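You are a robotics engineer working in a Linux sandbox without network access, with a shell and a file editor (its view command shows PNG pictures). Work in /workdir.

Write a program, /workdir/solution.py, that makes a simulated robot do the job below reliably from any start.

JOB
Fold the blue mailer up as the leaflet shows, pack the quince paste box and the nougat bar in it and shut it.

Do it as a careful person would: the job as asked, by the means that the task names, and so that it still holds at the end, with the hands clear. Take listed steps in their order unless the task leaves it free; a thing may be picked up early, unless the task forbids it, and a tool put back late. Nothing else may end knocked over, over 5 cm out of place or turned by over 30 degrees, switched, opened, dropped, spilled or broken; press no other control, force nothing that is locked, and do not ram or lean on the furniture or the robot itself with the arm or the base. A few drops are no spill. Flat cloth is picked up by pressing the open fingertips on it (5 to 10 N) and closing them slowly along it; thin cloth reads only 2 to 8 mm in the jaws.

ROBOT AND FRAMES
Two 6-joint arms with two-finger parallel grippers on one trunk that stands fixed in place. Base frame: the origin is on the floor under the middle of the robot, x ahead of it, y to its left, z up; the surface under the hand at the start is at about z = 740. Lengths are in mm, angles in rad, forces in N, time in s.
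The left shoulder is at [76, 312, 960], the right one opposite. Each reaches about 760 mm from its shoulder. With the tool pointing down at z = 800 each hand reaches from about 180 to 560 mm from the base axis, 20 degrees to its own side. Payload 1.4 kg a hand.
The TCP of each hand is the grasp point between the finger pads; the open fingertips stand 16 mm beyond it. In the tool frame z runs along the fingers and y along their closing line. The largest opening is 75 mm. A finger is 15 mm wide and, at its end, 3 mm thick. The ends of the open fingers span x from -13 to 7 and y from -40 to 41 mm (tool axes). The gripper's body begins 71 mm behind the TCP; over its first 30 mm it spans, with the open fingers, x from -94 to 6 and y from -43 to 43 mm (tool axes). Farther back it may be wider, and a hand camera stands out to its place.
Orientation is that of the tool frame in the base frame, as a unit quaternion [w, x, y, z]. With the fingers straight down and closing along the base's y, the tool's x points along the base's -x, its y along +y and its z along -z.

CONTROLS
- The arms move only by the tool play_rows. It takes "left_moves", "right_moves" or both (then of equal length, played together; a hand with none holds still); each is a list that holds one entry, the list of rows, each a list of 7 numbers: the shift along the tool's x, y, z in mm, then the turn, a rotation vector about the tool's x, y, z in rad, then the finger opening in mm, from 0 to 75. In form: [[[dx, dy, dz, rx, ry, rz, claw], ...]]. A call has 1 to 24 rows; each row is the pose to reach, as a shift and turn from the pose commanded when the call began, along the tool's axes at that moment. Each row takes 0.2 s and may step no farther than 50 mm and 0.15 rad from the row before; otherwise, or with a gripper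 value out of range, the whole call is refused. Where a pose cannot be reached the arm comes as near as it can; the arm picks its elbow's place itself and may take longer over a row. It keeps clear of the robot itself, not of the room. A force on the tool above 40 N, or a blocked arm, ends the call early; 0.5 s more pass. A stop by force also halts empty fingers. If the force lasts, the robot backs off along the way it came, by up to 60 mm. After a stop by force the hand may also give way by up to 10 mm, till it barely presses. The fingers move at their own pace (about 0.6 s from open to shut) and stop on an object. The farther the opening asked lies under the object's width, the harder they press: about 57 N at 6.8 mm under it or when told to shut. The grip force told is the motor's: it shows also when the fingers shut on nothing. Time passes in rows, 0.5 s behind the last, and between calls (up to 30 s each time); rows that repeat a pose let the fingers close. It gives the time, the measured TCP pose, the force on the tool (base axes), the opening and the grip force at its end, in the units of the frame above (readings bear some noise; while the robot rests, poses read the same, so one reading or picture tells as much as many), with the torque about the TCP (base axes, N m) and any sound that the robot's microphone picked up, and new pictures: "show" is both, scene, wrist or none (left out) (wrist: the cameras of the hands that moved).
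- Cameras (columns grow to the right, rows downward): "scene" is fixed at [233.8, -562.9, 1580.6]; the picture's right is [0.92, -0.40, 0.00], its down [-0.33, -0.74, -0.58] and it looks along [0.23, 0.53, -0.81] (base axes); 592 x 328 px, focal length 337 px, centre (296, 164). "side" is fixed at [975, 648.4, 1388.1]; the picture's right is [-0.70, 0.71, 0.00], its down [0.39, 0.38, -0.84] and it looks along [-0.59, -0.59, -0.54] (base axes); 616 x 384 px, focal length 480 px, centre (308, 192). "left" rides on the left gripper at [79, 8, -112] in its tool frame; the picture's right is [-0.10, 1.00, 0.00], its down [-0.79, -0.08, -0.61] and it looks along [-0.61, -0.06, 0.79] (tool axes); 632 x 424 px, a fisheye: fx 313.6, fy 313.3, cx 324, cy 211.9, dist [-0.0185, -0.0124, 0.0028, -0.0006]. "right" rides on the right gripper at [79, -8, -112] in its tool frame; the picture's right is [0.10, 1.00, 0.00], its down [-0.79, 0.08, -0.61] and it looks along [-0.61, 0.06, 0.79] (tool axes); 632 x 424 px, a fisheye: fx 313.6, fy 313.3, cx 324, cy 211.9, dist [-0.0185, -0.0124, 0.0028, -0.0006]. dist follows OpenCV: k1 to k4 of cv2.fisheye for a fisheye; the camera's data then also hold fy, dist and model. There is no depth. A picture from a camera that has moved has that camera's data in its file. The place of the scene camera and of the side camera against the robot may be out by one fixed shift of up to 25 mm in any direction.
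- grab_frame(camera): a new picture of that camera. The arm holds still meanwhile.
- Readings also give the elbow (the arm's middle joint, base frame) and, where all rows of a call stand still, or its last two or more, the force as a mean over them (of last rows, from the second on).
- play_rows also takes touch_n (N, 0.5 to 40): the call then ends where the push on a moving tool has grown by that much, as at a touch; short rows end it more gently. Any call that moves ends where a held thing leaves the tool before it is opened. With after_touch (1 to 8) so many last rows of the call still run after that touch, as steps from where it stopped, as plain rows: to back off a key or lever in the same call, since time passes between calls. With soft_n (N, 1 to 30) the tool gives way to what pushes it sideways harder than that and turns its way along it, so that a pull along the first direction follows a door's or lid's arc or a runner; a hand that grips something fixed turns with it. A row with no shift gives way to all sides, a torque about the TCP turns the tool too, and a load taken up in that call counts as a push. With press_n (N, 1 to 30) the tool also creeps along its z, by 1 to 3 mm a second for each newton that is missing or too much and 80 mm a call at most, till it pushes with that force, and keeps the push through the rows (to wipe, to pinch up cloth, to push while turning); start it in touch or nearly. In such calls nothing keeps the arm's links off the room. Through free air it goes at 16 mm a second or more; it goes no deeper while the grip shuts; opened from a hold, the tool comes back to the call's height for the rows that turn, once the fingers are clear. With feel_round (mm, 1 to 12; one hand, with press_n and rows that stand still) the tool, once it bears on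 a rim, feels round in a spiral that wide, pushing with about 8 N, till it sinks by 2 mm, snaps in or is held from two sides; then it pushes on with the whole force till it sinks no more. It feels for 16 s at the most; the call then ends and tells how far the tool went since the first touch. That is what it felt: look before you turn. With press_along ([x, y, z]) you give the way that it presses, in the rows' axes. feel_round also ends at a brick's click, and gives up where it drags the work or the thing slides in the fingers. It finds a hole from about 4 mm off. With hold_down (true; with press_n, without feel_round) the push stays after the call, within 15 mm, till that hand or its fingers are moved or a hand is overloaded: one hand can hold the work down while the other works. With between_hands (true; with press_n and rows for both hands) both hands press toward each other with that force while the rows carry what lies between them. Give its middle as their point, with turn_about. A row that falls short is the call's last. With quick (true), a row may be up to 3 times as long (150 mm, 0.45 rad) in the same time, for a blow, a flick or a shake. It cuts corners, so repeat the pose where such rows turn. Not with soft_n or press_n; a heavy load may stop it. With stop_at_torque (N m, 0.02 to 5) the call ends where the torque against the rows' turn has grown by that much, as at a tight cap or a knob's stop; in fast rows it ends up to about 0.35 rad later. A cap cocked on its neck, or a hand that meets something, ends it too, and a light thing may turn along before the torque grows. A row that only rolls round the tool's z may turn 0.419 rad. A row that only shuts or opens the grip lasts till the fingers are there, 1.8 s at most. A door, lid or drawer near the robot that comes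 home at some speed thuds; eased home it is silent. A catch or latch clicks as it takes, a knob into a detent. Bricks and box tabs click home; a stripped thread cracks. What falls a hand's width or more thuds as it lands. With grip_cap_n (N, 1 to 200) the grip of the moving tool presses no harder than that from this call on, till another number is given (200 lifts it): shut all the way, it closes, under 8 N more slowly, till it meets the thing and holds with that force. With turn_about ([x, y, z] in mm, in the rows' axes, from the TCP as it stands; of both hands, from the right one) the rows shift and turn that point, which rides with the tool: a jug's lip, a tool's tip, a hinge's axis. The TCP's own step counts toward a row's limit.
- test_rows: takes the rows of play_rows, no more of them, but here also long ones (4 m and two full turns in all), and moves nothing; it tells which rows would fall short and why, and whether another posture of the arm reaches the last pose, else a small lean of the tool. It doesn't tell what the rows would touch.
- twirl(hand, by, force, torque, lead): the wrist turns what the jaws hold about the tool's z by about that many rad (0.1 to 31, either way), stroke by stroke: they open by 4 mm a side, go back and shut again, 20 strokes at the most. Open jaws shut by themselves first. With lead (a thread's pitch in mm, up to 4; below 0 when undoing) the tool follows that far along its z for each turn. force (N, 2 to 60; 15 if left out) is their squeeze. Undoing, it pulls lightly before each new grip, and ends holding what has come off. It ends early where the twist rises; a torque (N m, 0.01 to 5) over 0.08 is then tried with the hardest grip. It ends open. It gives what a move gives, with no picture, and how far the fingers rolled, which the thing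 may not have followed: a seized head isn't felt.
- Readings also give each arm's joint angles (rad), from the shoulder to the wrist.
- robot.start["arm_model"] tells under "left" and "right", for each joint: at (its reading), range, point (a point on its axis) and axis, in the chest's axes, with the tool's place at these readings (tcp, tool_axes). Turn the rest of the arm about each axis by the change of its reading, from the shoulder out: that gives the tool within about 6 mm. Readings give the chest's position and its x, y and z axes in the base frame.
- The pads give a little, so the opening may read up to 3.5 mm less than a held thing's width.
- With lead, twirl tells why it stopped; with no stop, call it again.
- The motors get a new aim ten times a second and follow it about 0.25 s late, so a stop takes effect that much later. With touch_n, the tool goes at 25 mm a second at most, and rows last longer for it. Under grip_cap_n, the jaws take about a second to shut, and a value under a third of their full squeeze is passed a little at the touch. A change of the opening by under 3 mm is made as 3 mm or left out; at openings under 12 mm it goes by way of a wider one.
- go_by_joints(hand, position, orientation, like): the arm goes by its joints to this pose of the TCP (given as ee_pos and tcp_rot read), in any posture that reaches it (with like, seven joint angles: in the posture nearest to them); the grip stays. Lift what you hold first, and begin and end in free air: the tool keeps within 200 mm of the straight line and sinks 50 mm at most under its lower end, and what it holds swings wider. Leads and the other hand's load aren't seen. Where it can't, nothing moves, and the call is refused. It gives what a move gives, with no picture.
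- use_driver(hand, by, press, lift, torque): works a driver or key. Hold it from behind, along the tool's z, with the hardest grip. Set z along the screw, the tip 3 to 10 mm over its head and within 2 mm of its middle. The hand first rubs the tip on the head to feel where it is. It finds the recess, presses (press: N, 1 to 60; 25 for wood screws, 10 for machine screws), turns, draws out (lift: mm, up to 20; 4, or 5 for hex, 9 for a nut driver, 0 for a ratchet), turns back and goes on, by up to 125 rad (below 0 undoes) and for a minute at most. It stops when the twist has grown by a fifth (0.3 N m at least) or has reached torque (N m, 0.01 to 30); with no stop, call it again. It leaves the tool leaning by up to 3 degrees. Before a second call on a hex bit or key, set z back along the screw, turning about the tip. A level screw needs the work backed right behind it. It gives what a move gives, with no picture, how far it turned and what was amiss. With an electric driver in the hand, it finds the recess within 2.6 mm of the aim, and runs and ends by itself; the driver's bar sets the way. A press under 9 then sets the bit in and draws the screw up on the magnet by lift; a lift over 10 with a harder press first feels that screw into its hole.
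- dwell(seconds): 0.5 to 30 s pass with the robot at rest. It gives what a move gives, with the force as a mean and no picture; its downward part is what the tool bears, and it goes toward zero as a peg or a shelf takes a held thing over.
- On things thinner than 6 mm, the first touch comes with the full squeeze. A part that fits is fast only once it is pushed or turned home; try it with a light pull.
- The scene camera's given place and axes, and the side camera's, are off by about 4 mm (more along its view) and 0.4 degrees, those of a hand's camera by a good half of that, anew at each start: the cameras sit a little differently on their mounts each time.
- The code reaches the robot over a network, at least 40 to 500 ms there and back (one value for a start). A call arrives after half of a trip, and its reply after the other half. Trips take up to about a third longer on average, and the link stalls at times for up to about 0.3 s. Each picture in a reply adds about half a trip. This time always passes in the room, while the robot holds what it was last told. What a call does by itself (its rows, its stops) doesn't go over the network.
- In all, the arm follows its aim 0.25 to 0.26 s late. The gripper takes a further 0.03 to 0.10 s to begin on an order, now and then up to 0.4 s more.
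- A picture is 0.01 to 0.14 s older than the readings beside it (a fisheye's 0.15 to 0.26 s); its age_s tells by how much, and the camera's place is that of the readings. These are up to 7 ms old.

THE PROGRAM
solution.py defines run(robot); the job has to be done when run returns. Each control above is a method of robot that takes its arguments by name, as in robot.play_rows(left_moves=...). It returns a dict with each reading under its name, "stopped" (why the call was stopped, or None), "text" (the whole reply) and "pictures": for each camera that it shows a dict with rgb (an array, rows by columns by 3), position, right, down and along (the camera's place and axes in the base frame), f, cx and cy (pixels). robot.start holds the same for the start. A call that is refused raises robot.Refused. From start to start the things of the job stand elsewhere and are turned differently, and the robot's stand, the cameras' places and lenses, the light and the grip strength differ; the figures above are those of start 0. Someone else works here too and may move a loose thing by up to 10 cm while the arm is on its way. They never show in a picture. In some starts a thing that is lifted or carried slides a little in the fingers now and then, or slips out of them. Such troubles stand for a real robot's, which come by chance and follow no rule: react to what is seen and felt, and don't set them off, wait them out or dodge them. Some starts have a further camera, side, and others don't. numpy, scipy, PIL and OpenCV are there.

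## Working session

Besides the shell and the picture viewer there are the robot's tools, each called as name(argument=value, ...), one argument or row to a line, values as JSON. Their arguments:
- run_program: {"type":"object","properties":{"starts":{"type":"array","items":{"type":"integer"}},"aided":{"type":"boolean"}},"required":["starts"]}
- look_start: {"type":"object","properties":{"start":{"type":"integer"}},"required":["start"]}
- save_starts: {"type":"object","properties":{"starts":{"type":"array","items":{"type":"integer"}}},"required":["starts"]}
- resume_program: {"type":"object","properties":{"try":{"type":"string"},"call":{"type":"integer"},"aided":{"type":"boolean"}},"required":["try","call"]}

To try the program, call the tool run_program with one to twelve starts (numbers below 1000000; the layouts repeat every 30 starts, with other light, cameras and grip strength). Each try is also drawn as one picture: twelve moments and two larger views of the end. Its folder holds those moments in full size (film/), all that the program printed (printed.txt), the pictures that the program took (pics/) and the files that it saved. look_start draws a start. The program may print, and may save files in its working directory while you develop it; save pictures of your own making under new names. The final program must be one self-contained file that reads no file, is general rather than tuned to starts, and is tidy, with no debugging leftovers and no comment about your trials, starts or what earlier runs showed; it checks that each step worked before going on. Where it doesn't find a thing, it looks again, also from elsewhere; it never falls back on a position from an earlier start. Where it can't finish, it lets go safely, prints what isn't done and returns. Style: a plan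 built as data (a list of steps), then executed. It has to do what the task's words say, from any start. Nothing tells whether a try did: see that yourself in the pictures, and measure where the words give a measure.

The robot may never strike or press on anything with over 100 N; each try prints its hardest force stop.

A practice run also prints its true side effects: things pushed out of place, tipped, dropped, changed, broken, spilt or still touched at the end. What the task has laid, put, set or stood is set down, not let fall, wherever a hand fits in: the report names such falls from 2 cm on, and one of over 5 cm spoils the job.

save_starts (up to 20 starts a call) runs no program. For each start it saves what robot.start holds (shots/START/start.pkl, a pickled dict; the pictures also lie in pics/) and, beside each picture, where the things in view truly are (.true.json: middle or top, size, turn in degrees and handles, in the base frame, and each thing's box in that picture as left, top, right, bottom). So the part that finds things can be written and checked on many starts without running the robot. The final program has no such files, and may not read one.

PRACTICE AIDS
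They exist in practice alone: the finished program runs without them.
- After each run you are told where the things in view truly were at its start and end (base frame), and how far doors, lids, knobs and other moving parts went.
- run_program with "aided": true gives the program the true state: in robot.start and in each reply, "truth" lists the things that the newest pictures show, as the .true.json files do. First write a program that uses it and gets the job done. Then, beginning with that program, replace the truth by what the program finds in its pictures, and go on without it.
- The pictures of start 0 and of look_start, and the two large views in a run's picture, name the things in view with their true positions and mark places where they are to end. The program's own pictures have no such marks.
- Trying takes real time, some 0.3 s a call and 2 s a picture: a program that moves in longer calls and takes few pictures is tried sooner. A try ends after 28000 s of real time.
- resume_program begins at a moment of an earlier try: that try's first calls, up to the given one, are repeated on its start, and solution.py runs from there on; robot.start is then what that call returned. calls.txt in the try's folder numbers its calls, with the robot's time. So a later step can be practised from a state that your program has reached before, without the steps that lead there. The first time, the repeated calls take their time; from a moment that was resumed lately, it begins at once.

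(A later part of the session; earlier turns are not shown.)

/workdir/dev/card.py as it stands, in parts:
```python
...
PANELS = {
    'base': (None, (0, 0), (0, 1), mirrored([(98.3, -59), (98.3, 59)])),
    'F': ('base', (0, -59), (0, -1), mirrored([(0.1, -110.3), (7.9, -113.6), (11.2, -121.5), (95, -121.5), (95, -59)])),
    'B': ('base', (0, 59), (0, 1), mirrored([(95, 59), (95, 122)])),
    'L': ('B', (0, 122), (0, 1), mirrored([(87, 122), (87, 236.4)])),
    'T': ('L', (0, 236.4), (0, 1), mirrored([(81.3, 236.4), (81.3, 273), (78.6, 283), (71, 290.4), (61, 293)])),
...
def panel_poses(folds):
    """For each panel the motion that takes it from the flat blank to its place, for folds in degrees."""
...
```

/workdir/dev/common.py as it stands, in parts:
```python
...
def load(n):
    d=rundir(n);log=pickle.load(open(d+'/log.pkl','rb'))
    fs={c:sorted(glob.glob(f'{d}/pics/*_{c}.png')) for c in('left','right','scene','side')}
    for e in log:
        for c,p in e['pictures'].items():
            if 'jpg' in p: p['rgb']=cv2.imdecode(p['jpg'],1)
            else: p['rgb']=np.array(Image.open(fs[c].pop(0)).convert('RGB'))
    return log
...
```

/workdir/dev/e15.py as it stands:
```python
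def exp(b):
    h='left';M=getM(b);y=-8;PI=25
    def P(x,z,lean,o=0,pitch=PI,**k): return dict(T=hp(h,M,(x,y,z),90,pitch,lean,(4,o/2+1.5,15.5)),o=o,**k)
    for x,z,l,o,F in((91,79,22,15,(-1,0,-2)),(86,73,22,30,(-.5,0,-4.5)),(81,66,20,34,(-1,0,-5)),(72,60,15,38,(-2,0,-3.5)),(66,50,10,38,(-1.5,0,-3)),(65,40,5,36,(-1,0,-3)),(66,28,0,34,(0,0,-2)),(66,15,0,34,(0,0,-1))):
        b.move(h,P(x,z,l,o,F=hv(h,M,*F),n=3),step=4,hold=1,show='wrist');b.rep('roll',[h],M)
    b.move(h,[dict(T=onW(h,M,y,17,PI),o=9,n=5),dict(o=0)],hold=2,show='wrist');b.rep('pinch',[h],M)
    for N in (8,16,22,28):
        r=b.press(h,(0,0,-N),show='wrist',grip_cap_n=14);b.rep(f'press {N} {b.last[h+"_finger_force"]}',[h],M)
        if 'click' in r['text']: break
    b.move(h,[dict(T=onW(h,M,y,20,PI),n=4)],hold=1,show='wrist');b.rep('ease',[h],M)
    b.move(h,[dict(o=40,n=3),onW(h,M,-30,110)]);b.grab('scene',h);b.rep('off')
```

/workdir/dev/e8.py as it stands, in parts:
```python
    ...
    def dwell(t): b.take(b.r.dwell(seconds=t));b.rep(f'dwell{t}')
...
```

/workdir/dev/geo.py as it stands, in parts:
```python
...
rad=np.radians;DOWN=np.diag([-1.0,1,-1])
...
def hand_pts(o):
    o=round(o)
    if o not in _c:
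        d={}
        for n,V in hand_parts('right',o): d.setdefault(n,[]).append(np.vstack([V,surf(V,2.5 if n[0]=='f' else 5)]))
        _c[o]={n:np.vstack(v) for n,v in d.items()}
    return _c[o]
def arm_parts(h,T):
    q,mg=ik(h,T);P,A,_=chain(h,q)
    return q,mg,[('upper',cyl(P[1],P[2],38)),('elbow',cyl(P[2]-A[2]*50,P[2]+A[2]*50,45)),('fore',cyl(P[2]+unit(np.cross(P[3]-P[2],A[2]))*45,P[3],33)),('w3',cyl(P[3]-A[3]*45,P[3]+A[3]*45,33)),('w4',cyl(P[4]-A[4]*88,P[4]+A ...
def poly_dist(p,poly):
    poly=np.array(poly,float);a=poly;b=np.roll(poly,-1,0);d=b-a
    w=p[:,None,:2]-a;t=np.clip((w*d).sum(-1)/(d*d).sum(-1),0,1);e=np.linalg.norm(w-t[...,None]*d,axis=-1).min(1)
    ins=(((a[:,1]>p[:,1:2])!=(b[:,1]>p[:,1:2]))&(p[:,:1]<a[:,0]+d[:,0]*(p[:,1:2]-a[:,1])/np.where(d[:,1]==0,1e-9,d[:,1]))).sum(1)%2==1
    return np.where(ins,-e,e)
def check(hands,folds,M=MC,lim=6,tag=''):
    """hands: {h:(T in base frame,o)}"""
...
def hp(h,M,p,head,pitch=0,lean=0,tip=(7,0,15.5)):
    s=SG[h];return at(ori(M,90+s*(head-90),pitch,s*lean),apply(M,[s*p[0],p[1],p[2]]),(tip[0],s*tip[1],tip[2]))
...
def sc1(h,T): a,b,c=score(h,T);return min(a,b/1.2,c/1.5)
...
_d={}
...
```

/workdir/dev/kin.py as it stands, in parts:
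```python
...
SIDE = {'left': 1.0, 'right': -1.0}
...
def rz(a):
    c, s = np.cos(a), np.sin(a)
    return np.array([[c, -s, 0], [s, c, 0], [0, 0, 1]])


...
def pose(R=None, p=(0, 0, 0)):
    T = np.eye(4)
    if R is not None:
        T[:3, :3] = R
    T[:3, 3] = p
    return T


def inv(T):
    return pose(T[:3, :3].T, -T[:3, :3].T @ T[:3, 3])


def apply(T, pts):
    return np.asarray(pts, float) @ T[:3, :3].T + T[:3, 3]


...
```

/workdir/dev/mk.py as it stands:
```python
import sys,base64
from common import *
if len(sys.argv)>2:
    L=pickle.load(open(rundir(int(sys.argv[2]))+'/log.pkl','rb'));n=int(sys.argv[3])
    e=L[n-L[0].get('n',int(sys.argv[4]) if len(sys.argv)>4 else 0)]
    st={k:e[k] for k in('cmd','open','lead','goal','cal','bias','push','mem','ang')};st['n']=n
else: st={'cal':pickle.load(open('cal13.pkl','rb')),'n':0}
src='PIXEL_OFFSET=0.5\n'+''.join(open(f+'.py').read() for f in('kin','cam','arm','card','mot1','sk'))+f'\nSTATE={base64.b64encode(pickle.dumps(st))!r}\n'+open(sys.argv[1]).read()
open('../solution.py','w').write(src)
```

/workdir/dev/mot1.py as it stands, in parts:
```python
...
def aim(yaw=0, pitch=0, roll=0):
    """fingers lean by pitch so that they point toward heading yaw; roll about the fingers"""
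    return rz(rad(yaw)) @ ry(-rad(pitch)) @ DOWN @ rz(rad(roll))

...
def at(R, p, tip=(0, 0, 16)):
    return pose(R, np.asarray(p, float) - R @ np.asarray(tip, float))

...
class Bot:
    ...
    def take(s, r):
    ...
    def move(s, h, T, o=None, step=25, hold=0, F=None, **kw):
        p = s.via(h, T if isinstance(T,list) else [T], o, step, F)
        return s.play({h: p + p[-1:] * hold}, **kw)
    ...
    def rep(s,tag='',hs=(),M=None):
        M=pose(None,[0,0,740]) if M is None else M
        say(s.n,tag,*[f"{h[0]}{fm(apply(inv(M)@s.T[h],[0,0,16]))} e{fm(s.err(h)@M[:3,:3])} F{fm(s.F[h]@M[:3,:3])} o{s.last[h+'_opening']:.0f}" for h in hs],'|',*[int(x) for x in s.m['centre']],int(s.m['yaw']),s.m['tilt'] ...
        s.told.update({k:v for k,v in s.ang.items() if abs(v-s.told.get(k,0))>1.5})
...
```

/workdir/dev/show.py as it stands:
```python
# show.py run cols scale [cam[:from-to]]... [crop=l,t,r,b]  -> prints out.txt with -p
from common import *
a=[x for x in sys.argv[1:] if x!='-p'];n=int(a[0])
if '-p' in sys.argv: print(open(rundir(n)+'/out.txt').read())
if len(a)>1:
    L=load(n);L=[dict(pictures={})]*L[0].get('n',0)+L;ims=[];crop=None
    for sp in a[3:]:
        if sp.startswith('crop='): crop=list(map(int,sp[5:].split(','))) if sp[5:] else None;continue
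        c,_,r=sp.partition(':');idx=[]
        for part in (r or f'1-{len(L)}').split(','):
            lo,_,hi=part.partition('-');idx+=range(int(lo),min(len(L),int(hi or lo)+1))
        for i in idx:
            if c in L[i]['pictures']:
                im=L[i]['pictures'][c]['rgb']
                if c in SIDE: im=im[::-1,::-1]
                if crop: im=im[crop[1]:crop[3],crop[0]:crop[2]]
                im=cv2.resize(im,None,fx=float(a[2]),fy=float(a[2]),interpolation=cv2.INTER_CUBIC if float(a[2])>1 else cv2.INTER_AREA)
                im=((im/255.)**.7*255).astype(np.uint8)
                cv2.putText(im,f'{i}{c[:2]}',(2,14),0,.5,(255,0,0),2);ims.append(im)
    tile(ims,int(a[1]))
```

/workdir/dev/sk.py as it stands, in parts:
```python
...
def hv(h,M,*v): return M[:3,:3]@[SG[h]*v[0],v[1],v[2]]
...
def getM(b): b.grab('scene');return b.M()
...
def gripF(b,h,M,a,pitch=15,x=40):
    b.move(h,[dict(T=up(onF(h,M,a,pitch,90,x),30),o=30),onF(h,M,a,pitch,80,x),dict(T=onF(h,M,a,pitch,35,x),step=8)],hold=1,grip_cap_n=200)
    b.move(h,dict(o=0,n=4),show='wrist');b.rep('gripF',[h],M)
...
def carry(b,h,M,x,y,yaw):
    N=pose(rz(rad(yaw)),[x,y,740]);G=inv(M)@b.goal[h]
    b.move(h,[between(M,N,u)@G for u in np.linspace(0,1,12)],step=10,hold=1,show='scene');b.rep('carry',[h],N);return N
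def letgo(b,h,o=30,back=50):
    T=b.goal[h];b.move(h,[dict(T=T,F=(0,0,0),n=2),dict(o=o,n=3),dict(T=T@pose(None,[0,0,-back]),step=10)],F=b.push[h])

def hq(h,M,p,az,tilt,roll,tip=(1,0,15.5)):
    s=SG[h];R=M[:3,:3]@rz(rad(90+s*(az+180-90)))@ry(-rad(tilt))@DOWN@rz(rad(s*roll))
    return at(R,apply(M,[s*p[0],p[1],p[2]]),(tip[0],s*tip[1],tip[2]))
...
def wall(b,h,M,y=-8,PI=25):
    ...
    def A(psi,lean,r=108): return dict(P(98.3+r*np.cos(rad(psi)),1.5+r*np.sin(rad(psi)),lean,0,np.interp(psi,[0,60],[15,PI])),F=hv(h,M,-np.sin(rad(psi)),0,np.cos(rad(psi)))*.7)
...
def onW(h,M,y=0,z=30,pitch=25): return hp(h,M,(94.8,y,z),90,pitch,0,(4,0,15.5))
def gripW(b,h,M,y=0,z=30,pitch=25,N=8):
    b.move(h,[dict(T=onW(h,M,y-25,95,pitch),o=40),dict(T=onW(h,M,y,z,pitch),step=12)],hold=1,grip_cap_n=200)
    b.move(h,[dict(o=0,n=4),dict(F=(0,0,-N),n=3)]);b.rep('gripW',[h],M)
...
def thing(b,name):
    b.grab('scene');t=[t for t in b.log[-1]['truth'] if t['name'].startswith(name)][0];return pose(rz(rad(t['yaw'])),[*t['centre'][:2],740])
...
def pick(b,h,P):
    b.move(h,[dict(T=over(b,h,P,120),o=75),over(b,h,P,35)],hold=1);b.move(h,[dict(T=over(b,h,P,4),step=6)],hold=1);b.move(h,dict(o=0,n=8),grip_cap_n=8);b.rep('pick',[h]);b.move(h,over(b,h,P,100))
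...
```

```bash
cd /workdir/dev
python3 - <<'E'
s=open('sk.py').read();e=open('e15.py').read()
a=s.index("    for x,z,l,o,F in((91,79");b=s.index("def onW")
s=s[:a]+e[e.index("    for x,z,l,o,F in((91,79"):]+s[b:]
open('sk.py','w').write(s)
E
cat geo.py; cat common.py
```

```text
from common import *
exec(open('/workdir/dev/card.py').read())
from scipy.spatial import cKDTree, ConvexHull
rad=np.radians;DOWN=np.diag([-1.0,1,-1])
def ori(M,head,pitch=0,lean=0): return M[:3,:3]@rz(rad(head))@rx(rad(lean))@ry(-rad(pitch))@DOWN
def at(R,p,tip=(0,0,16)): return pose(R,np.asarray(p,float)-R@np.asarray(tip,float))
MC=pose(rz(-np.pi/2),[420,0,740]);I4=pose()
def box(x0,x1,y0,y1,z0,z1): return np.array([[x,y,z] for x in(x0,x1) for y in(y0,y1) for z in(z0,z1)],float)
def cyl(a,b,r,n=10):
    a=np.array(a,float);b=np.array(b,float);d=unit(b-a);u=unit(np.cross(d,[.3,.5,.8]));v=np.cross(d,u)
    return np.array([p+r*(np.cos(t)*u+np.sin(t)*v) for p in(a,b) for t in np.arange(n)*2*np.pi/n])
SEC=[(15.5,-4,3),(0,-22,6),(-20,-45,12),(-37,-70,17),(-48,-95,20),(-71,-95,20)]
def hand_parts(h,o):
    P=[]
    for s in(1,-1):
        for (z0,x0,t0),(z1,x1,t1) in zip(SEC,SEC[1:]):
            P.append((('f+' if s>0 else 'f-')+('tip' if z0>10 else ''),np.array([[x,s*(o/2+y),z] for z,xa,t in((z0,x0,t0),(z1,x1,t1)) for x in(xa,7) for y in(0,t)],float)))
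    P+=[('body',box(-94,6,-43,43,-101,-71)),('motor',cyl([-44,0,-101],[-44,0,-200],33)),('cam',box(62,100,-25,25,-140,-98)),('stalk',cyl([-20,0,-130],[79,0,-130],8))]
    return P
def surf(V,step=4):
    H=ConvexHull(V,qhull_options='QJ');out=[]
    for t in H.simplices:
        a,b,c=V[t];n=int(max(np.linalg.norm(a-b),np.linalg.norm(a-c),np.linalg.norm(b-c))/step)+1
        i,j=np.meshgrid(np.arange(n+1),np.arange(n+1));k=i+j<=n
        out.append(a+np.outer(i[k]/n,b-a)+np.outer(j[k]/n,c-a))
    p=np.vstack(out);return p[np.unique(np.round(p/step*1.5),axis=0,return_index=True)[1]]
_c={}
def hand_pts(o):
    o=round(o)
    if o not in _c:
        d={}
        for n,V in hand_parts('right',o): d.setdefault(n,[]).append(np.vstack([V,surf(V,2.5 if n[0]=='f' else 5)]))
        _c[o]={n:np.vstack(v) for n,v in d.items()}
    return _c[o]
def arm_parts(h,T):
    q,mg=ik(h,T);P,A,_=chain(h,q)
    return q,mg,[('upper',cyl(P[1],P[2],38)),('elbow',cyl(P[2]-A[2]*50,P[2]+A[2]*50,45)),('fore',cyl(P[2]+unit(np.cross(P[3]-P[2],A[2]))*45,P[3],33)),('w3',cyl(P[3]-A[3]*45,P[3]+A[3]*45,33)),('w4',cyl(P[4]-A[4]*88,P[4]+A[4]*30,36))]
def poly_dist(p,poly):
    poly=np.array(poly,float);a=poly;b=np.roll(poly,-1,0);d=b-a
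    w=p[:,None,:2]-a;t=np.clip((w*d).sum(-1)/(d*d).sum(-1),0,1);e=np.linalg.norm(w-t[...,None]*d,axis=-1).min(1)
    ins=(((a[:,1]>p[:,1:2])!=(b[:,1]>p[:,1:2]))&(p[:,:1]<a[:,0]+d[:,0]*(p[:,1:2]-a[:,1])/np.where(d[:,1]==0,1e-9,d[:,1]))).sum(1)%2==1
    return np.where(ins,-e,e)
def check(hands,folds,M=MC,lim=6,tag=''):
    """hands: {h:(T in base frame,o)}"""
    PP=panel_poses(folds);s=tag;allp={}
    for h,(T,o) in hands.items():
        q,mg,ap=arm_parts(h,T);pts={n:apply(T,p) for n,p in hand_pts(o).items()};pts.update({n:surf(V,12) for n,V in ap})
        s+=f' {h[0].upper()} q{np.degrees(q).round().astype(int).tolist()} m{np.degrees(mg):.0f}'
        for n,p in pts.items():
            if p[:,2].min()-740<lim*(1 if n[0]=='f' and n!='fore' else 3): s+=f' {n}/table:{p[:,2].min()-740:.0f}'
            if n!='upper':
                d=np.linalg.norm(np.maximum(0,np.maximum([-80,-400,800]-p,p-[160,400,860])),axis=1).min()
                if d<25: s+=f' {n}/PLATFORM:{d:.0f}'
            for k,(_,_,_,poly) in PANELS.items():
                l=apply(inv(M@PP[k]),p);near=abs(l[:,2]-1.5)<lim+1.5
                if near.any():
                    e=poly_dist(l[near],poly);d=np.hypot(np.maximum(e,0),np.maximum(abs(l[near,2]-1.5)-1.5,0))
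                    if d.min()<lim: s+=f' {n}/{k}:'+(f'{d.min():.0f}' if d.min()>0 else f'X{-e[d==0].min():.0f}')
        d=cKDTree(np.vstack([pts['fore'],pts['w3'],pts['upper']])).query(pts['cam'])[0].min()
        if d<20: s+=f' cam/ARM:{d:.0f}'
        allp[h]=np.vstack([p[::3] for p in pts.values()])
    if len(allp)==2: s+=f' || {cKDTree(allp["left"]).query(allp["right"])[0].min():.0f}'
    print(s)
def draw(hands,folds,M=MC,views=((-90,0),(0,0),(-60,35)),size=330,span=520):
    PP=panel_poses(folds);tris=[]
    for k,(_,_,_,poly) in PANELS.items():
        V=apply(PP[k],[(x,y,1.5) for x,y in poly]);c=V.mean(0)
        tris+=[(np.array([c,a,b]),(70,130,220) if k[-1] not in'eW' else (70,190,220)) for a,b in zip(V,np.roll(V,-1,0))]
    for h,(T,o) in hands.items():
        for n,V in [(n,apply(T,V)) for n,V in hand_parts(h,o)]+arm_parts(h,T)[2]:
            V=apply(inv(M),V);tris+=[(V[t],(200,90,80) if h=='right' else (90,180,90)) for t in ConvexHull(V,qhull_options='QJ').simplices]
    ims=[]
    for az,el in views:
        e=rz(rad(az))@ry(-rad(el));im=np.full((size,size,3),255,np.uint8);zb=np.full((size,size),-1e9)
        for t,col in tris:
            n=np.cross(t[1]-t[0],t[2]-t[0]);ln=np.linalg.norm(n)
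            if ln<1e-6: continue
            p=(t-[0,0,110])@e;u=np.c_[p[:,1],-p[:,2]]*size/span+size/2
            A=np.c_[u,np.ones(3)];m=np.zeros((size,size),np.uint8);cv2.fillConvexPoly(m,np.round(u*16).astype(np.int32),1,shift=4);yy,xx=np.nonzero(m)
            z=np.clip(np.c_[xx,yy,xx*0+1]@np.linalg.lstsq(A,p[:,0],rcond=1e-4)[0],p[:,0].min(),p[:,0].max());k=z>zb[yy,xx]
            zb[yy[k],xx[k]]=z[k];im[yy[k],xx[k]]=np.array(col)*(.5+.5*abs(n@unit([.3,-.5,.8]))/ln)
        ims.append(im)
    return ims
SG={'right':1,'left':-1}
def hp(h,M,p,head,pitch=0,lean=0,tip=(7,0,15.5)):
    s=SG[h];return at(ori(M,90+s*(head-90),pitch,s*lean),apply(M,[s*p[0],p[1],p[2]]),(tip[0],s*tip[1],tip[2]))
HB=np.vstack([V for n,V in hand_parts('right',8) if n[0]!='f']+[cyl([-44,0,-150],[-44,0,-151],33)])
def score(h,T):
    """joint margin deg, table clearance, platform clearance"""
    q,mg,ap=arm_parts(h,T);p=np.vstack([apply(T,HB),ap[3][1],ap[4][1]])
    return int(np.degrees(mg)),int(p[:,2].min()-740),int(np.linalg.norm(np.maximum(0,np.maximum([-80,-400,800]-p,p-[160,400,860])),axis=1).min())
def sc1(h,T): a,b,c=score(h,T);return min(a,b/1.2,c/1.5)
def hq(h,M,p,az,tilt,roll,tip=(1,0,15.5)):
    """hand leans by tilt toward azimuth az; roll 0: camera below"""
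    s=SG[h];R=M[:3,:3]@rz(rad(90+s*(az+180-90)))@ry(-rad(tilt))@DOWN@rz(rad(s*roll))
    return at(R,apply(M,[s*p[0],p[1],p[2]]),(tip[0],s*tip[1],tip[2]))
_d={}
def clear(T,o,folds,M,skip=()):
    if o not in _d: _d[o]=np.vstack([p[::2] for p in hand_pts(o).values()])
    best=(40,'');PP=panel_poses(folds)
    for k,(_,_,_,poly) in PANELS.items():
        if k in skip: continue
        l=apply(inv(M@PP[k])@T,_d[o]);lo=np.min(poly,0)-best[0];hi=np.max(poly,0)+best[0]
        near=(abs(l[:,2]-1.5)<best[0]+1.5)&(l[:,:2]>lo).all(1)&(l[:,:2]<hi).all(1)
        if near.any(): best=min(best,(int(np.hypot(np.maximum(poly_dist(l[near],poly),0),np.maximum(abs(l[near,2]-1.5)-1.5,0)).min()),k))
    return best
def swept(T,o,folds,M,k):
    """range of fold angles of panel k that the hand occupies"""
    _,pt,way,poly=PANELS[k];l=apply(inv(M@panel_poses({**folds,k:0})[k])@T,np.vstack(list(hand_pts(o).values())))-[*pt,1.5]
    w=np.array(way,float);u=l[:,:2]@w;r=np.hypot(u,l[:,2]);f=l[:,:2]+np.outer(r-u,w)+pt
    a=(np.degrees(np.arctan2(l[:,2],u))+120)%360-120;m=poly_dist(f,poly)<0
    return (int(a[m].min()),int(a[m].max())) if m.any() else None
import sys,glob,json,pickle,os
from PIL import Image
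PIXEL_OFFSET=0.5
for f in ('kin','cam','arm'): exec(open(f'/workdir/dev/{f}.py').read())
np.set_printoptions(precision=2,suppress=True,linewidth=170)
TP=json.load(open('/workdir/dev/true_pose.json'))
def truepose(s): x,y,a=TP[s%30];return pose(rz(a),[x,y,740.0])
def rundir(n): return sorted(glob.glob('/workdir/runs/*'))[n] if n<0 else glob.glob(f'/workdir/runs/{n:03d}_*')[0]
def load(n):
    d=rundir(n);log=pickle.load(open(d+'/log.pkl','rb'))
    fs={c:sorted(glob.glob(f'{d}/pics/*_{c}.png')) for c in('left','right','scene','side')}
    for e in log:
        for c,p in e['pictures'].items():
            if 'jpg' in p: p['rgb']=cv2.imdecode(p['jpg'],1)
            else: p['rgb']=np.array(Image.open(fs[c].pop(0)).convert('RGB'))
    return log
def rect(v,M,z=3,x0=-250,x1=250,y0=-140,y1=310,k=2):
    X,Y=np.meshgrid(np.arange(x0*k,x1*k)/k,np.arange(y1*k,y0*k,-1)/k)
    uv=v.project(apply(M,np.stack([X,Y,X*0+z],-1))).astype(np.float32)
    return cv2.remap(v.rgb,uv[...,0],uv[...,1],cv2.INTER_CUBIC)
def tile(ims,cols,out='/workdir/dev/m.png',scale=1):
    h=max(i.shape[0] for i in ims);w=max(i.shape[1] for i in ims)
    W=np.zeros((h*((len(ims)+cols-1)//cols),w*cols,3),np.uint8)
    for i,im in enumerate(ims): W[i//cols*h:i//cols*h+im.shape[0],i%cols*w:i%cols*w+im.shape[1]]=im
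    if scale!=1: W=cv2.resize(W,None,fx=scale,fy=scale,interpolation=cv2.INTER_AREA if scale<1 else cv2.INTER_CUBIC)
    Image.fromarray(W).save(out)
```

```bash
cd /workdir/dev; cat > g7.py <<'E'
from geo import *
BOX=dict(F=89,B=89,**{s+k:a for s in'lr' for k,a in dict(fe=90,be=90,O=90,T=82,I=98,W=88).items()})
def onT(h,M,L,t,pitch,x=45,r=33):
    W=M@panel_poses({'B':89,'L':L,'T':t})['T'];p=apply(inv(M)@W,[x,236.4+r,1.5]);return hp(h,M,p,180,pitch,L+t-1,(1,0,15.5))
if __name__=='__main__':
  h='right'
  for yaw in(-135,-110,-90,-70,-50):
    for cx,cy in((410,0),(440,-60),(440,60)):
        M=pose(rz(rad(yaw)),[cx,cy,740])
        print(yaw,cx,cy,*[f'| p{p}:'+','.join(str(int(sc1(h,onT(h,M,L,t,p)))) for L,t in((0,0),(0,60),(0,115),(30,115))) for p in(20,45,70,90)])
  M=pose(rz(rad(-90)),[410,0,740]);print(inv(M)@onT(h,M,0,90,0))
E
python3 g7.py
```

```text
-135 410 0 | p20:29,5,-70,-97 | p45:61,24,-53,-65 | p70:32,31,-30,-52 | p90:11,-1,-23,-37
-135 440 -60 | p20:28,-17,-72,-99 | p45:63,20,-66,-70 | p70:35,29,-30,-53 | p90:12,0,-19,-37
-135 440 60 | p20:20,3,-46,-90 | p45:67,29,-33,-62 | p70:44,36,-18,-37 | p90:15,5,-11,-26
-110 410 0 | p20:20,-41,-83,-81 | p45:55,-4,-65,-80 | p70:37,14,-32,-55 | p90:18,10,-3,-26
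-110 440 -60 | p20:17,-46,-87,-76 | p45:47,-34,-78,-81 | p70:29,8,-57,-60 | p90:18,14,1,-26
-110 440 60 | p20:-7,-59,-78,-65 | p45:53,-8,-49,-76 | p70:44,19,-17,-48 | p90:23,17,3,-26
-90 410 0 | p20:5,-67,-90,-69 | p45:32,-44,-86,-70 | p70:22,-16,-71,-71 | p90:8,7,3,-26
-90 440 -60 | p20:0,-72,-92,-73 | p45:21,-50,-90,-70 | p70:18,-47,-89,-82 | p90:0,0,0,-26
-90 440 60 | p20:-22,-96,-111,-67 | p45:28,-62,-80,-56 | p70:26,-5,-40,-45 | p90:14,14,3,-26
-70 410 0 | p20:-15,-92,-105,-76 | p45:-10,-74,-93,-77 | p70:-18,-57,-96,-83 | p90:-82,-78,-113,-121
-70 440 -60 | p20:-16,-93,-106,-78 | p45:-17,-80,-95,-81 | p70:-34,-62,-100,-92 | p90:-81,-78,-112,-118
-70 440 60 | p20:-39,-125,-140,-89 | p45:-26,-103,-116,-71 | p70:-18,-72,-92,-72 | p90:-81,-78,-112,-118
-50 410 0 | p20:-28,-107,-121,-79 | p45:-36,-101,-112,-85 | p70:-49,-83,-102,-96 | p90:-81,-78,-112,-117
-50 440 -60 | p20:-28,-104,-117,-81 | p45:-41,-103,-114,-87 | p70:-58,-89,-103,-99 | p90:-81,-78,-112,-117
-50 440 60 | p20:-54,-145,-159,-105 | p45:-60,-135,-147,-99 | p70:-73,-113,-121,-92 | p90:-84,-90,-111,-116
[[  1.    -0.    -0.    44.  ]
 [ -0.    -0.02  -1.    44.6 ]
 [  0.     1.    -0.02 179.72]
 [  0.     0.     0.     1.  ]]
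```

```bash
cd /workdir/dev; cat > g7.py <<'E'
from geo import *
BOX=dict(F=89,B=89,**{s+k:a for s in'lr' for k,a in dict(fe=90,be=90,O=90,T=82,I=98,W=88).items()})
def onT(h,M,L,t,lean,pitch=0,x=0,r=33,o=3):
    W=M@panel_poses({'B':89,'L':L,'T':t})['T'];p=apply(inv(M)@W,[x,236.4+r,0]);return hp(h,M,p,0,pitch,lean,(1,o/2,15.5))
if __name__=='__main__':
  h='right'
  for yaw in(-110,-90,-70,-50):
    for cx,cy in((410,0),(440,-60),(440,60),(480,0)):
        M=pose(rz(rad(yaw)),[cx,cy,740])
        print(yaw,cx,cy,*[f'| p{p}:'+','.join(str(int(sc1(h,onT(h,M,L,t,l,p)))) for L,t,l in((0,0,0),(0,65,65),(20,100,65),(66,112,65))) for p in(-30,-15,0,15)])
  M=pose(rz(rad(-90)),[410,0,740]);print(inv(M)@onT(h,M,0,90,90,o=30))
E
python3 g7.py
```

```text
-110 410 0 | p-30:-19,2,-1,-5 | p-15:-20,-8,-15,-24 | p0:-23,-30,-42,-56 | p15:-27,-59,-46,-35
-110 440 -60 | p-30:-9,8,5,1 | p-15:-11,0,-4,-11 | p0:-14,-14,-23,-36 | p15:-26,-44,-58,-51
-110 440 60 | p-30:-24,0,-2,-6 | p-15:-24,-10,-16,-23 | p0:-27,-32,-42,-55 | p15:-50,-57,-46,-36
-110 480 0 | p-30:-15,5,3,0 | p-15:-16,-1,-6,-11 | p0:-25,-17,-25,-35 | p15:-49,-46,-58,-53
-90 410 0 | p-30:2,14,12,1 | p-15:0,10,7,3 | p0:-16,1,-3,-10 | p15:-27,-15,-25,-38
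-90 440 -60 | p-30:11,19,18,-1 | p-15:5,15,13,8 | p0:-16,9,6,1 | p15:-23,-2,-8,-17
-90 440 60 | p-30:-3,12,11,9 | p-15:-16,8,5,2 | p0:-35,0,-4,-10 | p15:-55,-17,-26,-36
-90 480 0 | p-30:-6,16,15,13 | p-15:-20,13,11,9 | p0:-36,7,4,0 | p15:-53,-4,-10,-17
-70 410 0 | p-30:-2,25,25,7 | p-15:-11,22,21,8 | p0:-19,18,17,15 | p15:-29,12,9,5
-70 440 -60 | p-30:-12,30,31,14 | p-15:-13,27,26,8 | p0:-18,23,23,9 | p15:-24,19,17,15
-70 440 60 | p-30:-25,22,22,18 | p-15:-35,20,19,18 | p0:-46,16,15,13 | p15:-58,10,7,4
-70 480 0 | p-30:-33,27,27,22 | p-15:-39,24,24,20 | p0:-46,21,21,20 | p15:-54,17,15,13
-50 410 0 | p-30:-28,39,39,34 | p-15:-27,34,35,21 | p0:-27,30,29,13 | p15:-27,27,27,12
-50 440 -60 | p-30:-32,33,31,28 | p-15:-28,40,38,29 | p0:-24,36,29,16 | p15:-21,32,24,8
-50 440 60 | p-30:-53,35,35,36 | p-15:-53,31,32,28 | p0:-54,28,28,23 | p15:-57,25,25,25
-50 480 0 | p-30:-59,38,37,35 | p-15:-56,36,37,34 | p0:-54,33,33,25 | p15:-52,30,30,21
[[ -1.     0.     0.     1.  ]
 [  0.     0.     1.    13.63]
 [  0.     1.    -0.   165.95]
 [  0.     0.     0.     1.  ]]
```

```bash
cd /workdir/dev; cat >> geo.py <<'E'
BOX=dict(F=89,B=89,**{s+k:a for s in'lr' for k,a in dict(fe=90,be=90,O=90,T=82,I=98).items()})
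def clear2(h,T,o,folds,M,skip=()):
    """clearance of hand and wrist to the card"""
    if o not in _d: _d[o]=np.vstack([p[::2] for p in hand_pts(o).values()])
    ap=arm_parts(h,T)[2];pts=np.vstack([apply(T,_d[o])]+[V[:10]*(1-u)+V[10:]*u for n,V in ap[2:] for u in np.linspace(0,1,9)])
    best=(40,'');PP=panel_poses(folds)
    for k,(_,_,_,poly) in PANELS.items():
        if k in skip: continue
        l=apply(inv(M@PP[k]),pts);lo=np.min(poly,0)-best[0];hi=np.max(poly,0)+best[0]
        near=(abs(l[:,2]-1.5)<best[0]+1.5)&(l[:,:2]>lo).all(1)&(l[:,:2]<hi).all(1)
        if near.any(): best=min(best,(int(np.hypot(np.maximum(poly_dist(l[near],poly),0),np.maximum(abs(l[near,2]-1.5)-1.5,0)).min()),k))
    return f'{best[0]}{best[1]}'
E
cat > g8.py <<'E'
from geo import *
h='right'
for yaw in(-125,-110,-100,-90):
  for cx,cy in((410,0),(420,-80)):
    M=pose(rz(rad(yaw)),[cx,cy,740])
    print(yaw,cx,cy,*[f'| {hd},{p}: {int(sc1(h,T))} {clear2(h,T,55,BOX,M,["base"])}' for hd,p,x in((180,15,0),(180,30,-10),(180,40,-20),(0,0,-20),(0,-15,-30)) for T in[hp(h,M,(x,0,7),hd,p,0,(1,0,15.5))]])
print('wall grip')
for cx,cy in((410,0),(420,-80),(420,80)):
  for p in(15,30,45): print(cx,cy,p,[f'{int(sc1(h,T))} {clear2(h,T,9,BOX,M,["base","rO","rT","rI","rfe","rbe"])}' for yaw in(-135,-120,-105,-90,-75,-60,-45) for M in[pose(rz(rad(yaw)),[cx,cy,740])] for T in[hp(h,M,(94.8,-5,30),90,p,0,(4,0,15.5))]])
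E
python3 g8.py
```

```text
-125 410 0 | 180,15: 56 6T | 180,30: 45 5T | 180,40: 25 0rO | 0,0: -46 4T | 0,-15: -46 2T
-125 420 -80 | 180,15: 61 0T | 180,30: 45 0T | 180,40: 25 0T | 0,0: -37 0L | 0,-15: -35 0L
-110 410 0 | 180,15: 54 0T | 180,30: 45 0T | 180,40: 25 0T | 0,0: -31 0L | 0,-15: -29 0L
-110 420 -80 | 180,15: 59 0L | 180,30: 45 0T | 180,40: 25 0T | 0,0: -21 0L | 0,-15: -18 0L
-100 410 0 | 180,15: 52 0T | 180,30: 45 0T | 180,40: 25 0T | 0,0: -20 0L | 0,-15: -18 0L
-100 420 -80 | 180,15: 56 0L | 180,30: 45 1T | 180,40: 25 0L | 0,0: -10 0L | 0,-15: -7 0T
-90 410 0 | 180,15: 49 0L | 180,30: 45 0T | 180,40: 25 0rO | 0,0: -10 1T | 0,-15: -7 0L
-90 420 -80 | 180,15: 54 1L | 180,30: 45 0L | 180,40: 25 0L | 0,0: 0 0L | 0,-15: 3 0L
wall grip
410 0 15 ['32 0L', '52 0L', '58 0L', '59 0L', '57 0L', '54 0L', '49 0L']
410 0 30 ['24 10L', '30 10L', '38 10L', '56 10L', '59 10L', '65 10L', '66 10L']
410 0 45 ['13 10F', '20 10F', '28 10F', '35 10F', '35 10F', '35 10F', '35 10F']
420 -80 15 ['45 0L', '56 0L', '59 0L', '63 0L', '61 0L', '57 0L', '52 0L']
420 -80 30 ['37 10L', '37 10L', '45 10L', '47 10L', '52 10L', '59 10L', '66 10L']
420 -80 45 ['27 10F', '27 10F', '33 10F', '31 10F', '35 10F', '35 10F', '35 10F']
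420 80 15 ['25 0L', '43 0L', '47 0L', '49 0L', '48 0L', '44 0L', '31 0L']
420 80 30 ['17 10L', '37 10L', '45 10L', '62 10L', '66 10L', '66 10L', '64 10L']
420 80 45 ['7 10F', '27 10F', '34 10F', '35 10F', '35 10F', '35 10F', '35 10F']
```

```bash
cd /workdir/dev; cat >> sk.py <<'E'
def offW(b,h,M):
    b.move(h,[dict(F=(0,0,0),n=2),dict(o=40,n=3),onW(h,M,-30,100,30)],F=b.push[h]);b.move(h,hp(h,M,(200,-40,130),110,30))
def pack(b,h,name,M,z):
    pick(b,h,thing(b,name));w=b.last[h+'_opening'];A=lambda z:hp(h,M,(15,-4,z),180,0,0,(1,0,15.5))
    b.move(h,[hp(h,M,(170,-30,90),180),A(90)],step=20,hold=2,show='both');b.rep('over',[h],M)
    b.move(h,[A(z+15),dict(T=A(z+3),step=4)],step=10,hold=1,show='both');b.rep('down',[h],M)
    b.move(h,[dict(o=w+12,n=5),A(90),hp(h,M,(200,-30,110),180)],step=15,show='both');b.rep('off',[h],M)
def wing(b,h,M,dwell=10,z=135):
    b.move(h,[dict(T=hq(h,M,(190,20,z),-10,55,0),o=0),hq(h,M,(175,95,z),5,55,0),dict(T=hq(h,M,(124,92,z),5,55,0),step=10)],show='wrist',grip_cap_n=200);b.rep('behind',[h],M)
    P=[(124,55,10,0),(120,28,50,-15),(95,18,85,-30),(72,24,115,-30),(57,40,148,-28)]
    for x,y,a,az in P:
        b.move(h,hq(h,M,(x,y,z),az,55,0),F=hv(h,M,-np.sin(rad(a)),-np.cos(rad(a)),0)*1.5,step=8,hold=1,show='both');b.rep('wing',[h],M)
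    b.take(b.r.dwell(seconds=dwell))
    b.move(h,[hq(h,M,(*p[:2],z),p[3],55,0) for p in P[3:1:-1]]+[hq(h,M,(190,-20,z),-30,45,0)],step=12,show='both');b.rep('off')
E
cat > e16.py <<'E'
def exp(b):
    M=getM(b);b.move('left',hp('left',M,(250,-40,130),110,30))
    b.move('right',dict(F=(0,0,-3),n=3),F=(0,0,-10));M=carry(b,'right',M,420,0,-40);offW(b,'right',M)
    M=getM(b);pack(b,'left','quince',M,3)
    M=getM(b);gripW(b,'left',M,-5,30,30,N=3);M=carry(b,'left',M,420,0,-140);offW(b,'left',M)
    M=getM(b);pack(b,'right','nougat',M,22)
    M=getM(b);gripW(b,'right',M,-5,30,30,N=3);M=carry(b,'right',M,410,0,-90);b.move('right',dict(F=(0,0,-10),n=3),F=(0,0,-3))
    M=getM(b);wing(b,'left',M);offW(b,'right',M)
    M=getM(b);h='left';gripF(b,h,M,89,33,60);b.move(h,dict(F=(0,0,-10),n=3))
    wing(b,'right',getM(b))
E
python3 mk.py e16.py 45 256
```

```text
(no output)
```

resume_program(
  try="045_start13",
  call=256,
  aided=true,
)

```text
start 13: the program ran to its end; ended at 870 s after 18 calls; force stops 0; side effects: pk box left dust is still touched; picture: runs/046_start13/film.png
truly, at the start (base frame, mm): blue mailer middle [440.0, -37.0, 741.0], turned -93.0 degrees; quince paste box middle [431.0, 290.0, 749.0], turned 40.0 degrees; blue mailer inside top [444.0, -37.0, 743.0], turned -93.0 degrees; nougat bar middle [467.0, -312.0, 748.0], turned 39.0 degrees; blue mailer left front ear middle [357.0, 89.0, 741.0], turned to -0.0 degrees (shut 90.0, open 0.0); blue mailer left wall top middle [449.0, 128.0, 741.0], turned to 0.0 degrees (shut 90.0, open 0.0); blue mailer left outer wall middle [447.0, 93.0, 741.0], turned to -0.0 degrees (shut 90.0, open 0.0); blue mailer left inner wall middle [451.0, 162.0, 741.0], turned to 0.0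 degrees (shut 90.0, open 0.0); blue mailer front wall middle [350.0, -32.0, 741.0], turned to 0.0 degrees (shut 90.0, open 0.0); blue mailer left back ear middle [535.0, 79.0, 741.0], turned to 0.0 degrees (shut 90.0, open 0.0); blue mailer right front ear middle [344.0, -153.0, 741.0], turned to -0.0 degrees (shut 90.0, open 0.0); blue mailer back wall middle [530.0, -42.0, 741.0], turned to -0.0 degrees (shut 90.0, open 0.0); blue mailer right outer wall middle [433.0, -167.0, 741.0], turned to -0.0 degrees (shut 90.0, open 0.0); blue mailer left lid wing middle [626.0, 63.0, 741.0], turned to 0.0 degrees (shut 90.0, open 0.0); blue mailer right inner wall middle [429.0, -236.0, 741.0], turned to 0.0 degrees (shut 90.0, open 0.0); blue mailer right wall top middle [431.0, -201.0, 741.0], turned to 0.0 degrees (shut 90.0, open 0.0)
truly, at the end (base frame, mm): blue mailer middle [439.0, -172.0, 742.0], turned 4.0 degrees; quince paste box middle [406.0, 9.0, 749.0], turned -41.0 degrees; blue mailer inside top [439.0, -168.0, 743.0], turned 4.0 degrees; nougat bar middle [467.0, -312.0, 748.0], turned 39.0 degrees; blue mailer left lid wing middle [325.0, -129.0, 862.0], turned to 3.7 degrees (shut 90.0, open 0.0); blue mailer right lid wing middle [545.0, -107.0, 863.0], turned to -7.7 degrees (shut 90.0, open 0.0); blue mailer right wall top middle [534.0, -164.0, 805.0], turned to 81.3 degrees (shut 90.0, open 0.0); blue mailer right inner wall middle [530.0, -165.0, 775.0], turned to 98.0 degrees (shut 90.0, open 0.0); blue mailer right outer wall middle [537.0, -164.0, 773.0], turned to 89.6 degrees (shut 90.0, open 0.0); blue mailer right front ear middle [537.0, -197.0, 772.0], turned to 89.5 degrees (shut 90.0, open 0.0); blue mailer left wall top middle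 [344.0, -179.0, 805.0], turned to 81.0 degrees (shut 90.0, open 0.0); blue mailer lid middle [435.0, -119.0, 862.0], turned to 3.4 degrees (shut 90.0, open 0.0); blue mailer tuck flap middle [436.0, -126.0, 947.0], turned to -0.1 degrees (shut 90.0, open 0.0); blue mailer left outer wall middle [341.0, -179.0, 773.0], turned to 89.6 degrees (shut 90.0, open 0.0); blue mailer left inner wall middle [348.0, -179.0, 775.0], turned to 98.2 degrees (shut 90.0, open 0.0); blue mailer front wall middle [444.0, -231.0, 773.0], turned to 89.5 degrees (shut 90.0, open 0.0)
truly, parts that move: blue mailer left front ear turns from 90 (shut) to 0 (open) degrees: -0 at the start, -0 to 94.3 on the way, 89.5 at the end; blue mailer left wall top turns from 90 (shut) to 0 (open) degrees: 0 at the start, 0 to 99.1 on the way, 81 at the end; blue mailer left outer wall turns from 90 (shut) to 0 (open) degrees: -0 at the start, -0 to 90.5 on the way, 89.6 at the end; blue mailer left inner wall turns from 90 (shut) to 0 (open) degrees: 0 at the start, 0 to 105.3 on the way, 98.2 at the end; blue mailer front wall turns from 90 (shut) to 0 (open) degrees: 0 at the start, 0 to 89.5 on the way, 89.5 at the end; blue mailer left back ear turns from 90 (shut) to 0 (open) degrees: 0 at the start, 0 to 95.4 on the way, 89.5 at the end; blue mailer right front ear turns from 90 (shut) to 0 (open) degrees: -0 at the start, -0 to 89.6 on the way, 89.5 at the end; blue mailer back wall turns from 90 (shut) to 0 (open) degrees: -0 at the start, -0 to 91.2 on the way, 91.1 at the end
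```

```bash
cd /workdir/dev; python3 show.py -1 6 0.9 crop=150,50,400,300 scene -p
```

```text
260 carry r(94,2,30) e(0,-3,-1) F(-1,-2,0) o9 | 420 2 742 -41 0 lfe90 lT81 lO90 lI98 F89 lbe90 rfe90 B89 rO90 rI98 rT82 rbe90 rW-8
267 pick l(394,433,1) e(-3,0,-3) F(-1,-1,1) o54 | 419 2 741 -41 0
270 over l(-15,-3,87) e(-1,1,-3) F(-3,0,-1) o54 | 416 -142 741 -8 0 B91
271 down l(-15,-4,1) e(-1,0,-4) F(0,0,0) o54 | 415 -144 741 -9 0
272 off l(-194,-31,111) e(-1,-1,1) F(1,1,0) o66 | 413 -149 741 -9 0
LIMIT [ -64.1   77.5   13.8  114.7   74.2 -147.3]
RuntimeError: 274 left  row 14 (row 14: joint 4 at its end (1 is at the shoulder); short by 5.0 mm and 0.035 rad) [358, 524, 478, 327, 307, 269]
```

```bash
cd /workdir/dev; python3 - <<'E'
s=open('sk.py').read()
s=s.replace("b.move(h,[hp(h,M,(170,-30,90),180),A(90)]","b.move(h,[hp(h,M,(260,40,100),180),hp(h,M,(170,-10,90),180),A(90)]").replace("A(90),hp(h,M,(200,-30,110),180)]","A(90),hp(h,M,(120,-30,110),180)]")
open('sk.py','w').write(s)
E
cat > g8.py <<'E'
from geo import *
h='left';M=pose(rz(rad(-41)),[420,0,740])
for T in(hp(h,M,(260,40,100),180),hp(h,M,(170,-10,90),180),hp(h,M,(120,-30,110),180),hp(h,M,(94.8,-30,95),90,30),hp(h,M,(94.8,-30,30),90,30),hp(h,M,(94.8,-35,80),90,12),hp(h,M,(94.8,-35,40),90,12)): check({h:(T,54)},BOX,M)
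for yaw in(-40,-65,-90,-115,-140):
    M=pose(rz(rad(yaw)),[420,0,740]);print(yaw,[f'{hd},{p}:{int(sc1(h,T))} {clear2(h,T,9,BOX,M,["F"])}' for hd,p in((180,15),(180,30),(0,0)) for z in(36,85) for T in[hp(h,M,(40,-59,z),hd,p)]])
E
python3 g8.py
```

```text
 L q[-30, 6, 128, 46, 90, 11] m42
 L q[-41, 24, 108, 49, 90, 0] m39
 L q[-44, 32, 90, 58, 90, -3] m30
 L q[-51, 30, 96, 60, 61, -102] m16
 L q[-51, 37, 101, 47, 61, -102] m16
 L q[-43, 29, 101, 51, 78, -92] m26
 L q[-43, 33, 104, 43, 78, -92] m26
-40 ['180,15:55 33base', '180,15:46 40', '180,30:36 28lI', '180,30:48 40', '0,0:-53 3lT', '0,0:-53 40']
-65 ['180,15:57 33base', '180,15:48 40', '180,30:56 28lI', '180,30:60 40', '0,0:-39 3lT', '0,0:-39 40']
-90 ['180,15:54 32T', '180,15:45 40', '180,30:61 28lI', '180,30:59 40', '0,0:-6 3lT', '0,0:-6 33T']
-115 ['180,15:40 27T', '180,15:36 31T', '180,30:33 28lI', '180,30:33 32T', '0,0:23 3lT', '0,0:23 33T']
-140 ['180,15:10 25T', '180,15:10 31T', '180,30:2 27T', '180,30:2 35T', '0,0:37 3lT', '0,0:28 40']
```

```bash
cd /workdir/dev; cat >> sk.py <<'E'
def offF(b,h,M):
    letgo(b,h,30,50);b.move(h,hp(h,M,(130,-90,130),170,15));b.move(h,at(aim(-20*SIDE[h],20),(330,260*SIDE[h],880)))
E
cat > e16.py <<'E'
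def exp(b):
    M=getM(b);pack(b,'left','quince',M,3)
    M=getM(b);gripF(b,'left',M,89,15);M=carry(b,'left',M,420,0,-136);offF(b,'left',M)
    b.move('right',at(aim(20,20),(380,-260,880)))
    M=getM(b);pack(b,'right','nougat',M,22)
    M=getM(b);gripF(b,'right',M,89,33,60);M=carry(b,'right',M,410,0,-90);b.move('right',dict(F=(0,0,-10),n=3))
    M=getM(b);wing(b,'left',M);offF(b,'right',M)
    M=getM(b);h='left';gripF(b,h,M,89,33,60);b.move(h,dict(F=(0,0,-10),n=3))
    wing(b,'right',getM(b))
E
python3 mk.py e16.py 46 262
```

```text
(no output)
```

resume_program(
  try="046_start13",
  call=262,
  aided=true,
)

```text
start 13: the program ran to its end; ended at 910 s after 26 calls; force stops 0; side effects: none; picture: runs/047_start13/film.png
truly, at the start (base frame, mm): blue mailer middle [440.0, -37.0, 741.0], turned -93.0 degrees; quince paste box middle [431.0, 290.0, 749.0], turned 40.0 degrees; blue mailer inside top [444.0, -37.0, 743.0], turned -93.0 degrees; nougat bar middle [467.0, -312.0, 748.0], turned 39.0 degrees; blue mailer left front ear middle [357.0, 89.0, 741.0], turned to -0.0 degrees (shut 90.0, open 0.0); blue mailer left wall top middle [449.0, 128.0, 741.0], turned to 0.0 degrees (shut 90.0, open 0.0); blue mailer left outer wall middle [447.0, 93.0, 741.0], turned to -0.0 degrees (shut 90.0, open 0.0); blue mailer left inner wall middle [451.0, 162.0, 741.0], turned to 0.0 degrees (shut 90.0, open 0.0); blue mailer front wall middle [350.0, -32.0, 741.0], turned to 0.0 degrees (shut 90.0, open 0.0); blue mailer left back ear middle [535.0, 79.0, 741.0], turned to 0.0 degrees (shut 90.0, open 0.0); blue mailer right front ear middle [344.0, -153.0, 741.0], turned to -0.0 degrees (shut 90.0, open 0.0); blue mailer back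 wall middle [530.0, -42.0, 741.0], turned to -0.0 degrees (shut 90.0, open 0.0); blue mailer right outer wall middle [433.0, -167.0, 741.0], turned to -0.0 degrees (shut 90.0, open 0.0); blue mailer left lid wing middle [626.0, 63.0, 741.0], turned to 0.0 degrees (shut 90.0, open 0.0); blue mailer right inner wall middle [429.0, -236.0, 741.0], turned to 0.0 degrees (shut 90.0, open 0.0); blue mailer right wall top middle [431.0, -201.0, 741.0], turned to 0.0 degrees (shut 90.0, open 0.0)
truly, at the end (base frame, mm): blue mailer middle [548.0, -244.0, 801.0], turned -26.0 degrees; quince paste box middle [396.0, 99.0, 749.0], turned -41.0 degrees; blue mailer inside top [548.0, -242.0, 797.0], turned -26.0 degrees; nougat bar middle [467.0, -312.0, 748.0], turned 39.0 degrees; blue mailer right outer wall middle [650.0, -259.0, 802.0], turned to 89.6 degrees (shut 90.0, open 0.0); blue mailer right inner wall middle [644.0, -255.0, 802.0], turned to 98.0 degrees (shut 90.0, open 0.0); blue mailer front wall middle [561.0, -216.0, 860.0], turned to 90.8 degrees (shut 90.0, open 0.0); blue mailer back wall middle [562.0, -216.0, 743.0], turned to 90.6 degrees (shut 90.0, open 0.0); blue mailer right lid wing middle [701.0, -185.0, 744.0], turned to -4.1 degrees (shut 90.0, open 0.0); blue mailer lid middle [602.0, -136.0, 744.0], turned to 0.8 degrees (shut 90.0, open 0.0); blue mailer left outer wall middle [474.0, -172.0, 800.0], turned to 89.6 degrees (shut 90.0, open 0.0); blue mailer left wall top middle [491.0, -144.0, 800.0], turned to 81.0 degrees (shut 90.0, open 0.0); blue mailer left lid wing middle [503.0, -87.0, 744.0], turned to 1.3 degrees (shut 90.0, open 0.0); blue mailer tuck flap middle [640.0, -60.0, 746.0], turned to 0.1 degrees (shut 90.0, open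 0.0)
truly, parts that move: blue mailer left front ear turns from 90 (shut) to 0 (open) degrees: -0 at the start, -0 to 89.5 on the way, 89.5 at the end; blue mailer left wall top turns from 90 (shut) to 0 (open) degrees: 0 at the start, 0 to 81 on the way, 81 at the end; blue mailer left outer wall turns from 90 (shut) to 0 (open) degrees: -0 at the start, -0 to 89.6 on the way, 89.6 at the end; blue mailer left inner wall turns from 90 (shut) to 0 (open) degrees: 0 at the start, 0 to 98.3 on the way, 98.3 at the end; blue mailer front wall turns from 90 (shut) to 0 (open) degrees: 0 at the start, 0 to 91 on the way, 90.8 at the end; blue mailer left back ear turns from 90 (shut) to 0 (open) degrees: 0 at the start, 0 to 0 on the way, 0 at the end; blue mailer right front ear turns from 90 (shut) to 0 (open) degrees: -0 at the start, -0 to 89.6 on the way, 89.5 at the end; blue mailer back wall turns from 90 (shut) to 0 (open) degrees: -0 at the start, -0 to 90.6 on the way, 90.6 at the end
```

```bash
cd /workdir/dev; python3 show.py -1 6 0.9 crop=150,50,400,300 scene -p
```

```text
267 pick l(394,433,1) e(-3,0,-3) F(0,0,1) o54 | 419 2 741 -41 0 lfe90 lT81 lO90 lI98 F89 lbe90 rfe90 B89 rO90 rI98 rT81 rbe90 rW-8
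270 over l(-11,-4,91) e(3,0,1) F(-3,0,0) o54 | 558 -144 741 -42 0
271 down l(-20,0,0) e(-6,4,-6) F(1,1,5) o54 | 539 -216 802 -29 90 rW-5
272 off l(-116,-30,108) e(-3,0,-1) F(2,1,0) o66 | 539 -216 802 -29 90
LIMIT [-53.3  75.8  13.8  77.6  84.  -22. ]
LIMIT [-53.3  83.   13.8  70.4  84.  -22.1]
275 gripF l(-154,-9,28) e(-115,50,-8) F(-1,1,2) o0 | 545 -226 800 -26 89 rW-2
LIMIT [-53.3  83.   13.8  70.4  84.  -22.1]
277 carry l(-38,-64,34) e(1,-4,-2) F(0,2,-1) o0 | 545 -225 802 -26 90 rW-5
286 pick r(481,-291,45) e(13,20,41) F(-6,-1,21) o0 | 549 -245 800 -26 90 F91 B91 rW-2
LIMIT [  -0.8   79.1   13.8   90.4   90.6 -148.4]
RuntimeError: 288 right row 14 (row 14: joint 4, 6 at its end (1 is at the shoulder); short by 4.0 mm and 0.07 rad) [358, 526, 508, 327, 307, 269]
```

```bash
cd /workdir/dev; python3 - <<'E'
from common import *
L=load(47)
for e in L[:10]: print(e['n'],e['T']['left'][:3,3].round(),np.degrees(e['q']['left']).round(),[(t['centre'],t['yaw']) for t in e.get('truth',[]) if t['name']=='blue mailer'])
E
ls ../runs/047*/film
```

```text
262 [346. 238. 889.] [-10.  -7. 135.  24.  94.   8.] [([419.0, 2.0, 741.0], -41.0)]
263 [346. 238. 889.] [-10.  -7. 135.  24.  94.   8.] [([419.0, 2.0, 741.0], -41.0)]
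264 [346. 238. 889.] [-10.  -7. 135.  24.  94.   8.] [([419.0, 2.0, 741.0], -41.0)]
265 [393. 432. 788.] [19. 41. 94. 47. 89. 21.] [([419.0, 2.0, 741.0], -41.0)]
266 [395. 433. 759.] [19. 45. 95. 41. 89. 21.] [([419.0, 2.0, 741.0], -41.0)]
267 [394. 433. 757.] [19. 45. 95. 41. 89. 21.] [([419.0, 2.0, 741.0], -41.0)]
268 [399. 433. 852.] [19. 35. 88. 58. 89. 20.] [([419.0, 2.0, 741.0], -41.0)]
269 [351.  51. 847.] [-40.  39.  83.  59.  91.   2.] [([501.0, -96.0, 742.0], -42.0)]
270 [408.   7. 847.] [-40.  60.  45.  76.  91.   3.] [([558.0, -144.0, 741.0], -42.0)]
271 [404.  15. 756.] [-40.  65.  56.  62.  90.   2.] [([539.0, -216.0, 802.0], -29.0)]
00_828s.png
01_840s.png
02_840s.png
03_858s.png
04_861s.png
05_865s.png
06_865s.png
07_866s.png
08_882s.png
09_893s.png
10_893s.png
11_910s.png
```

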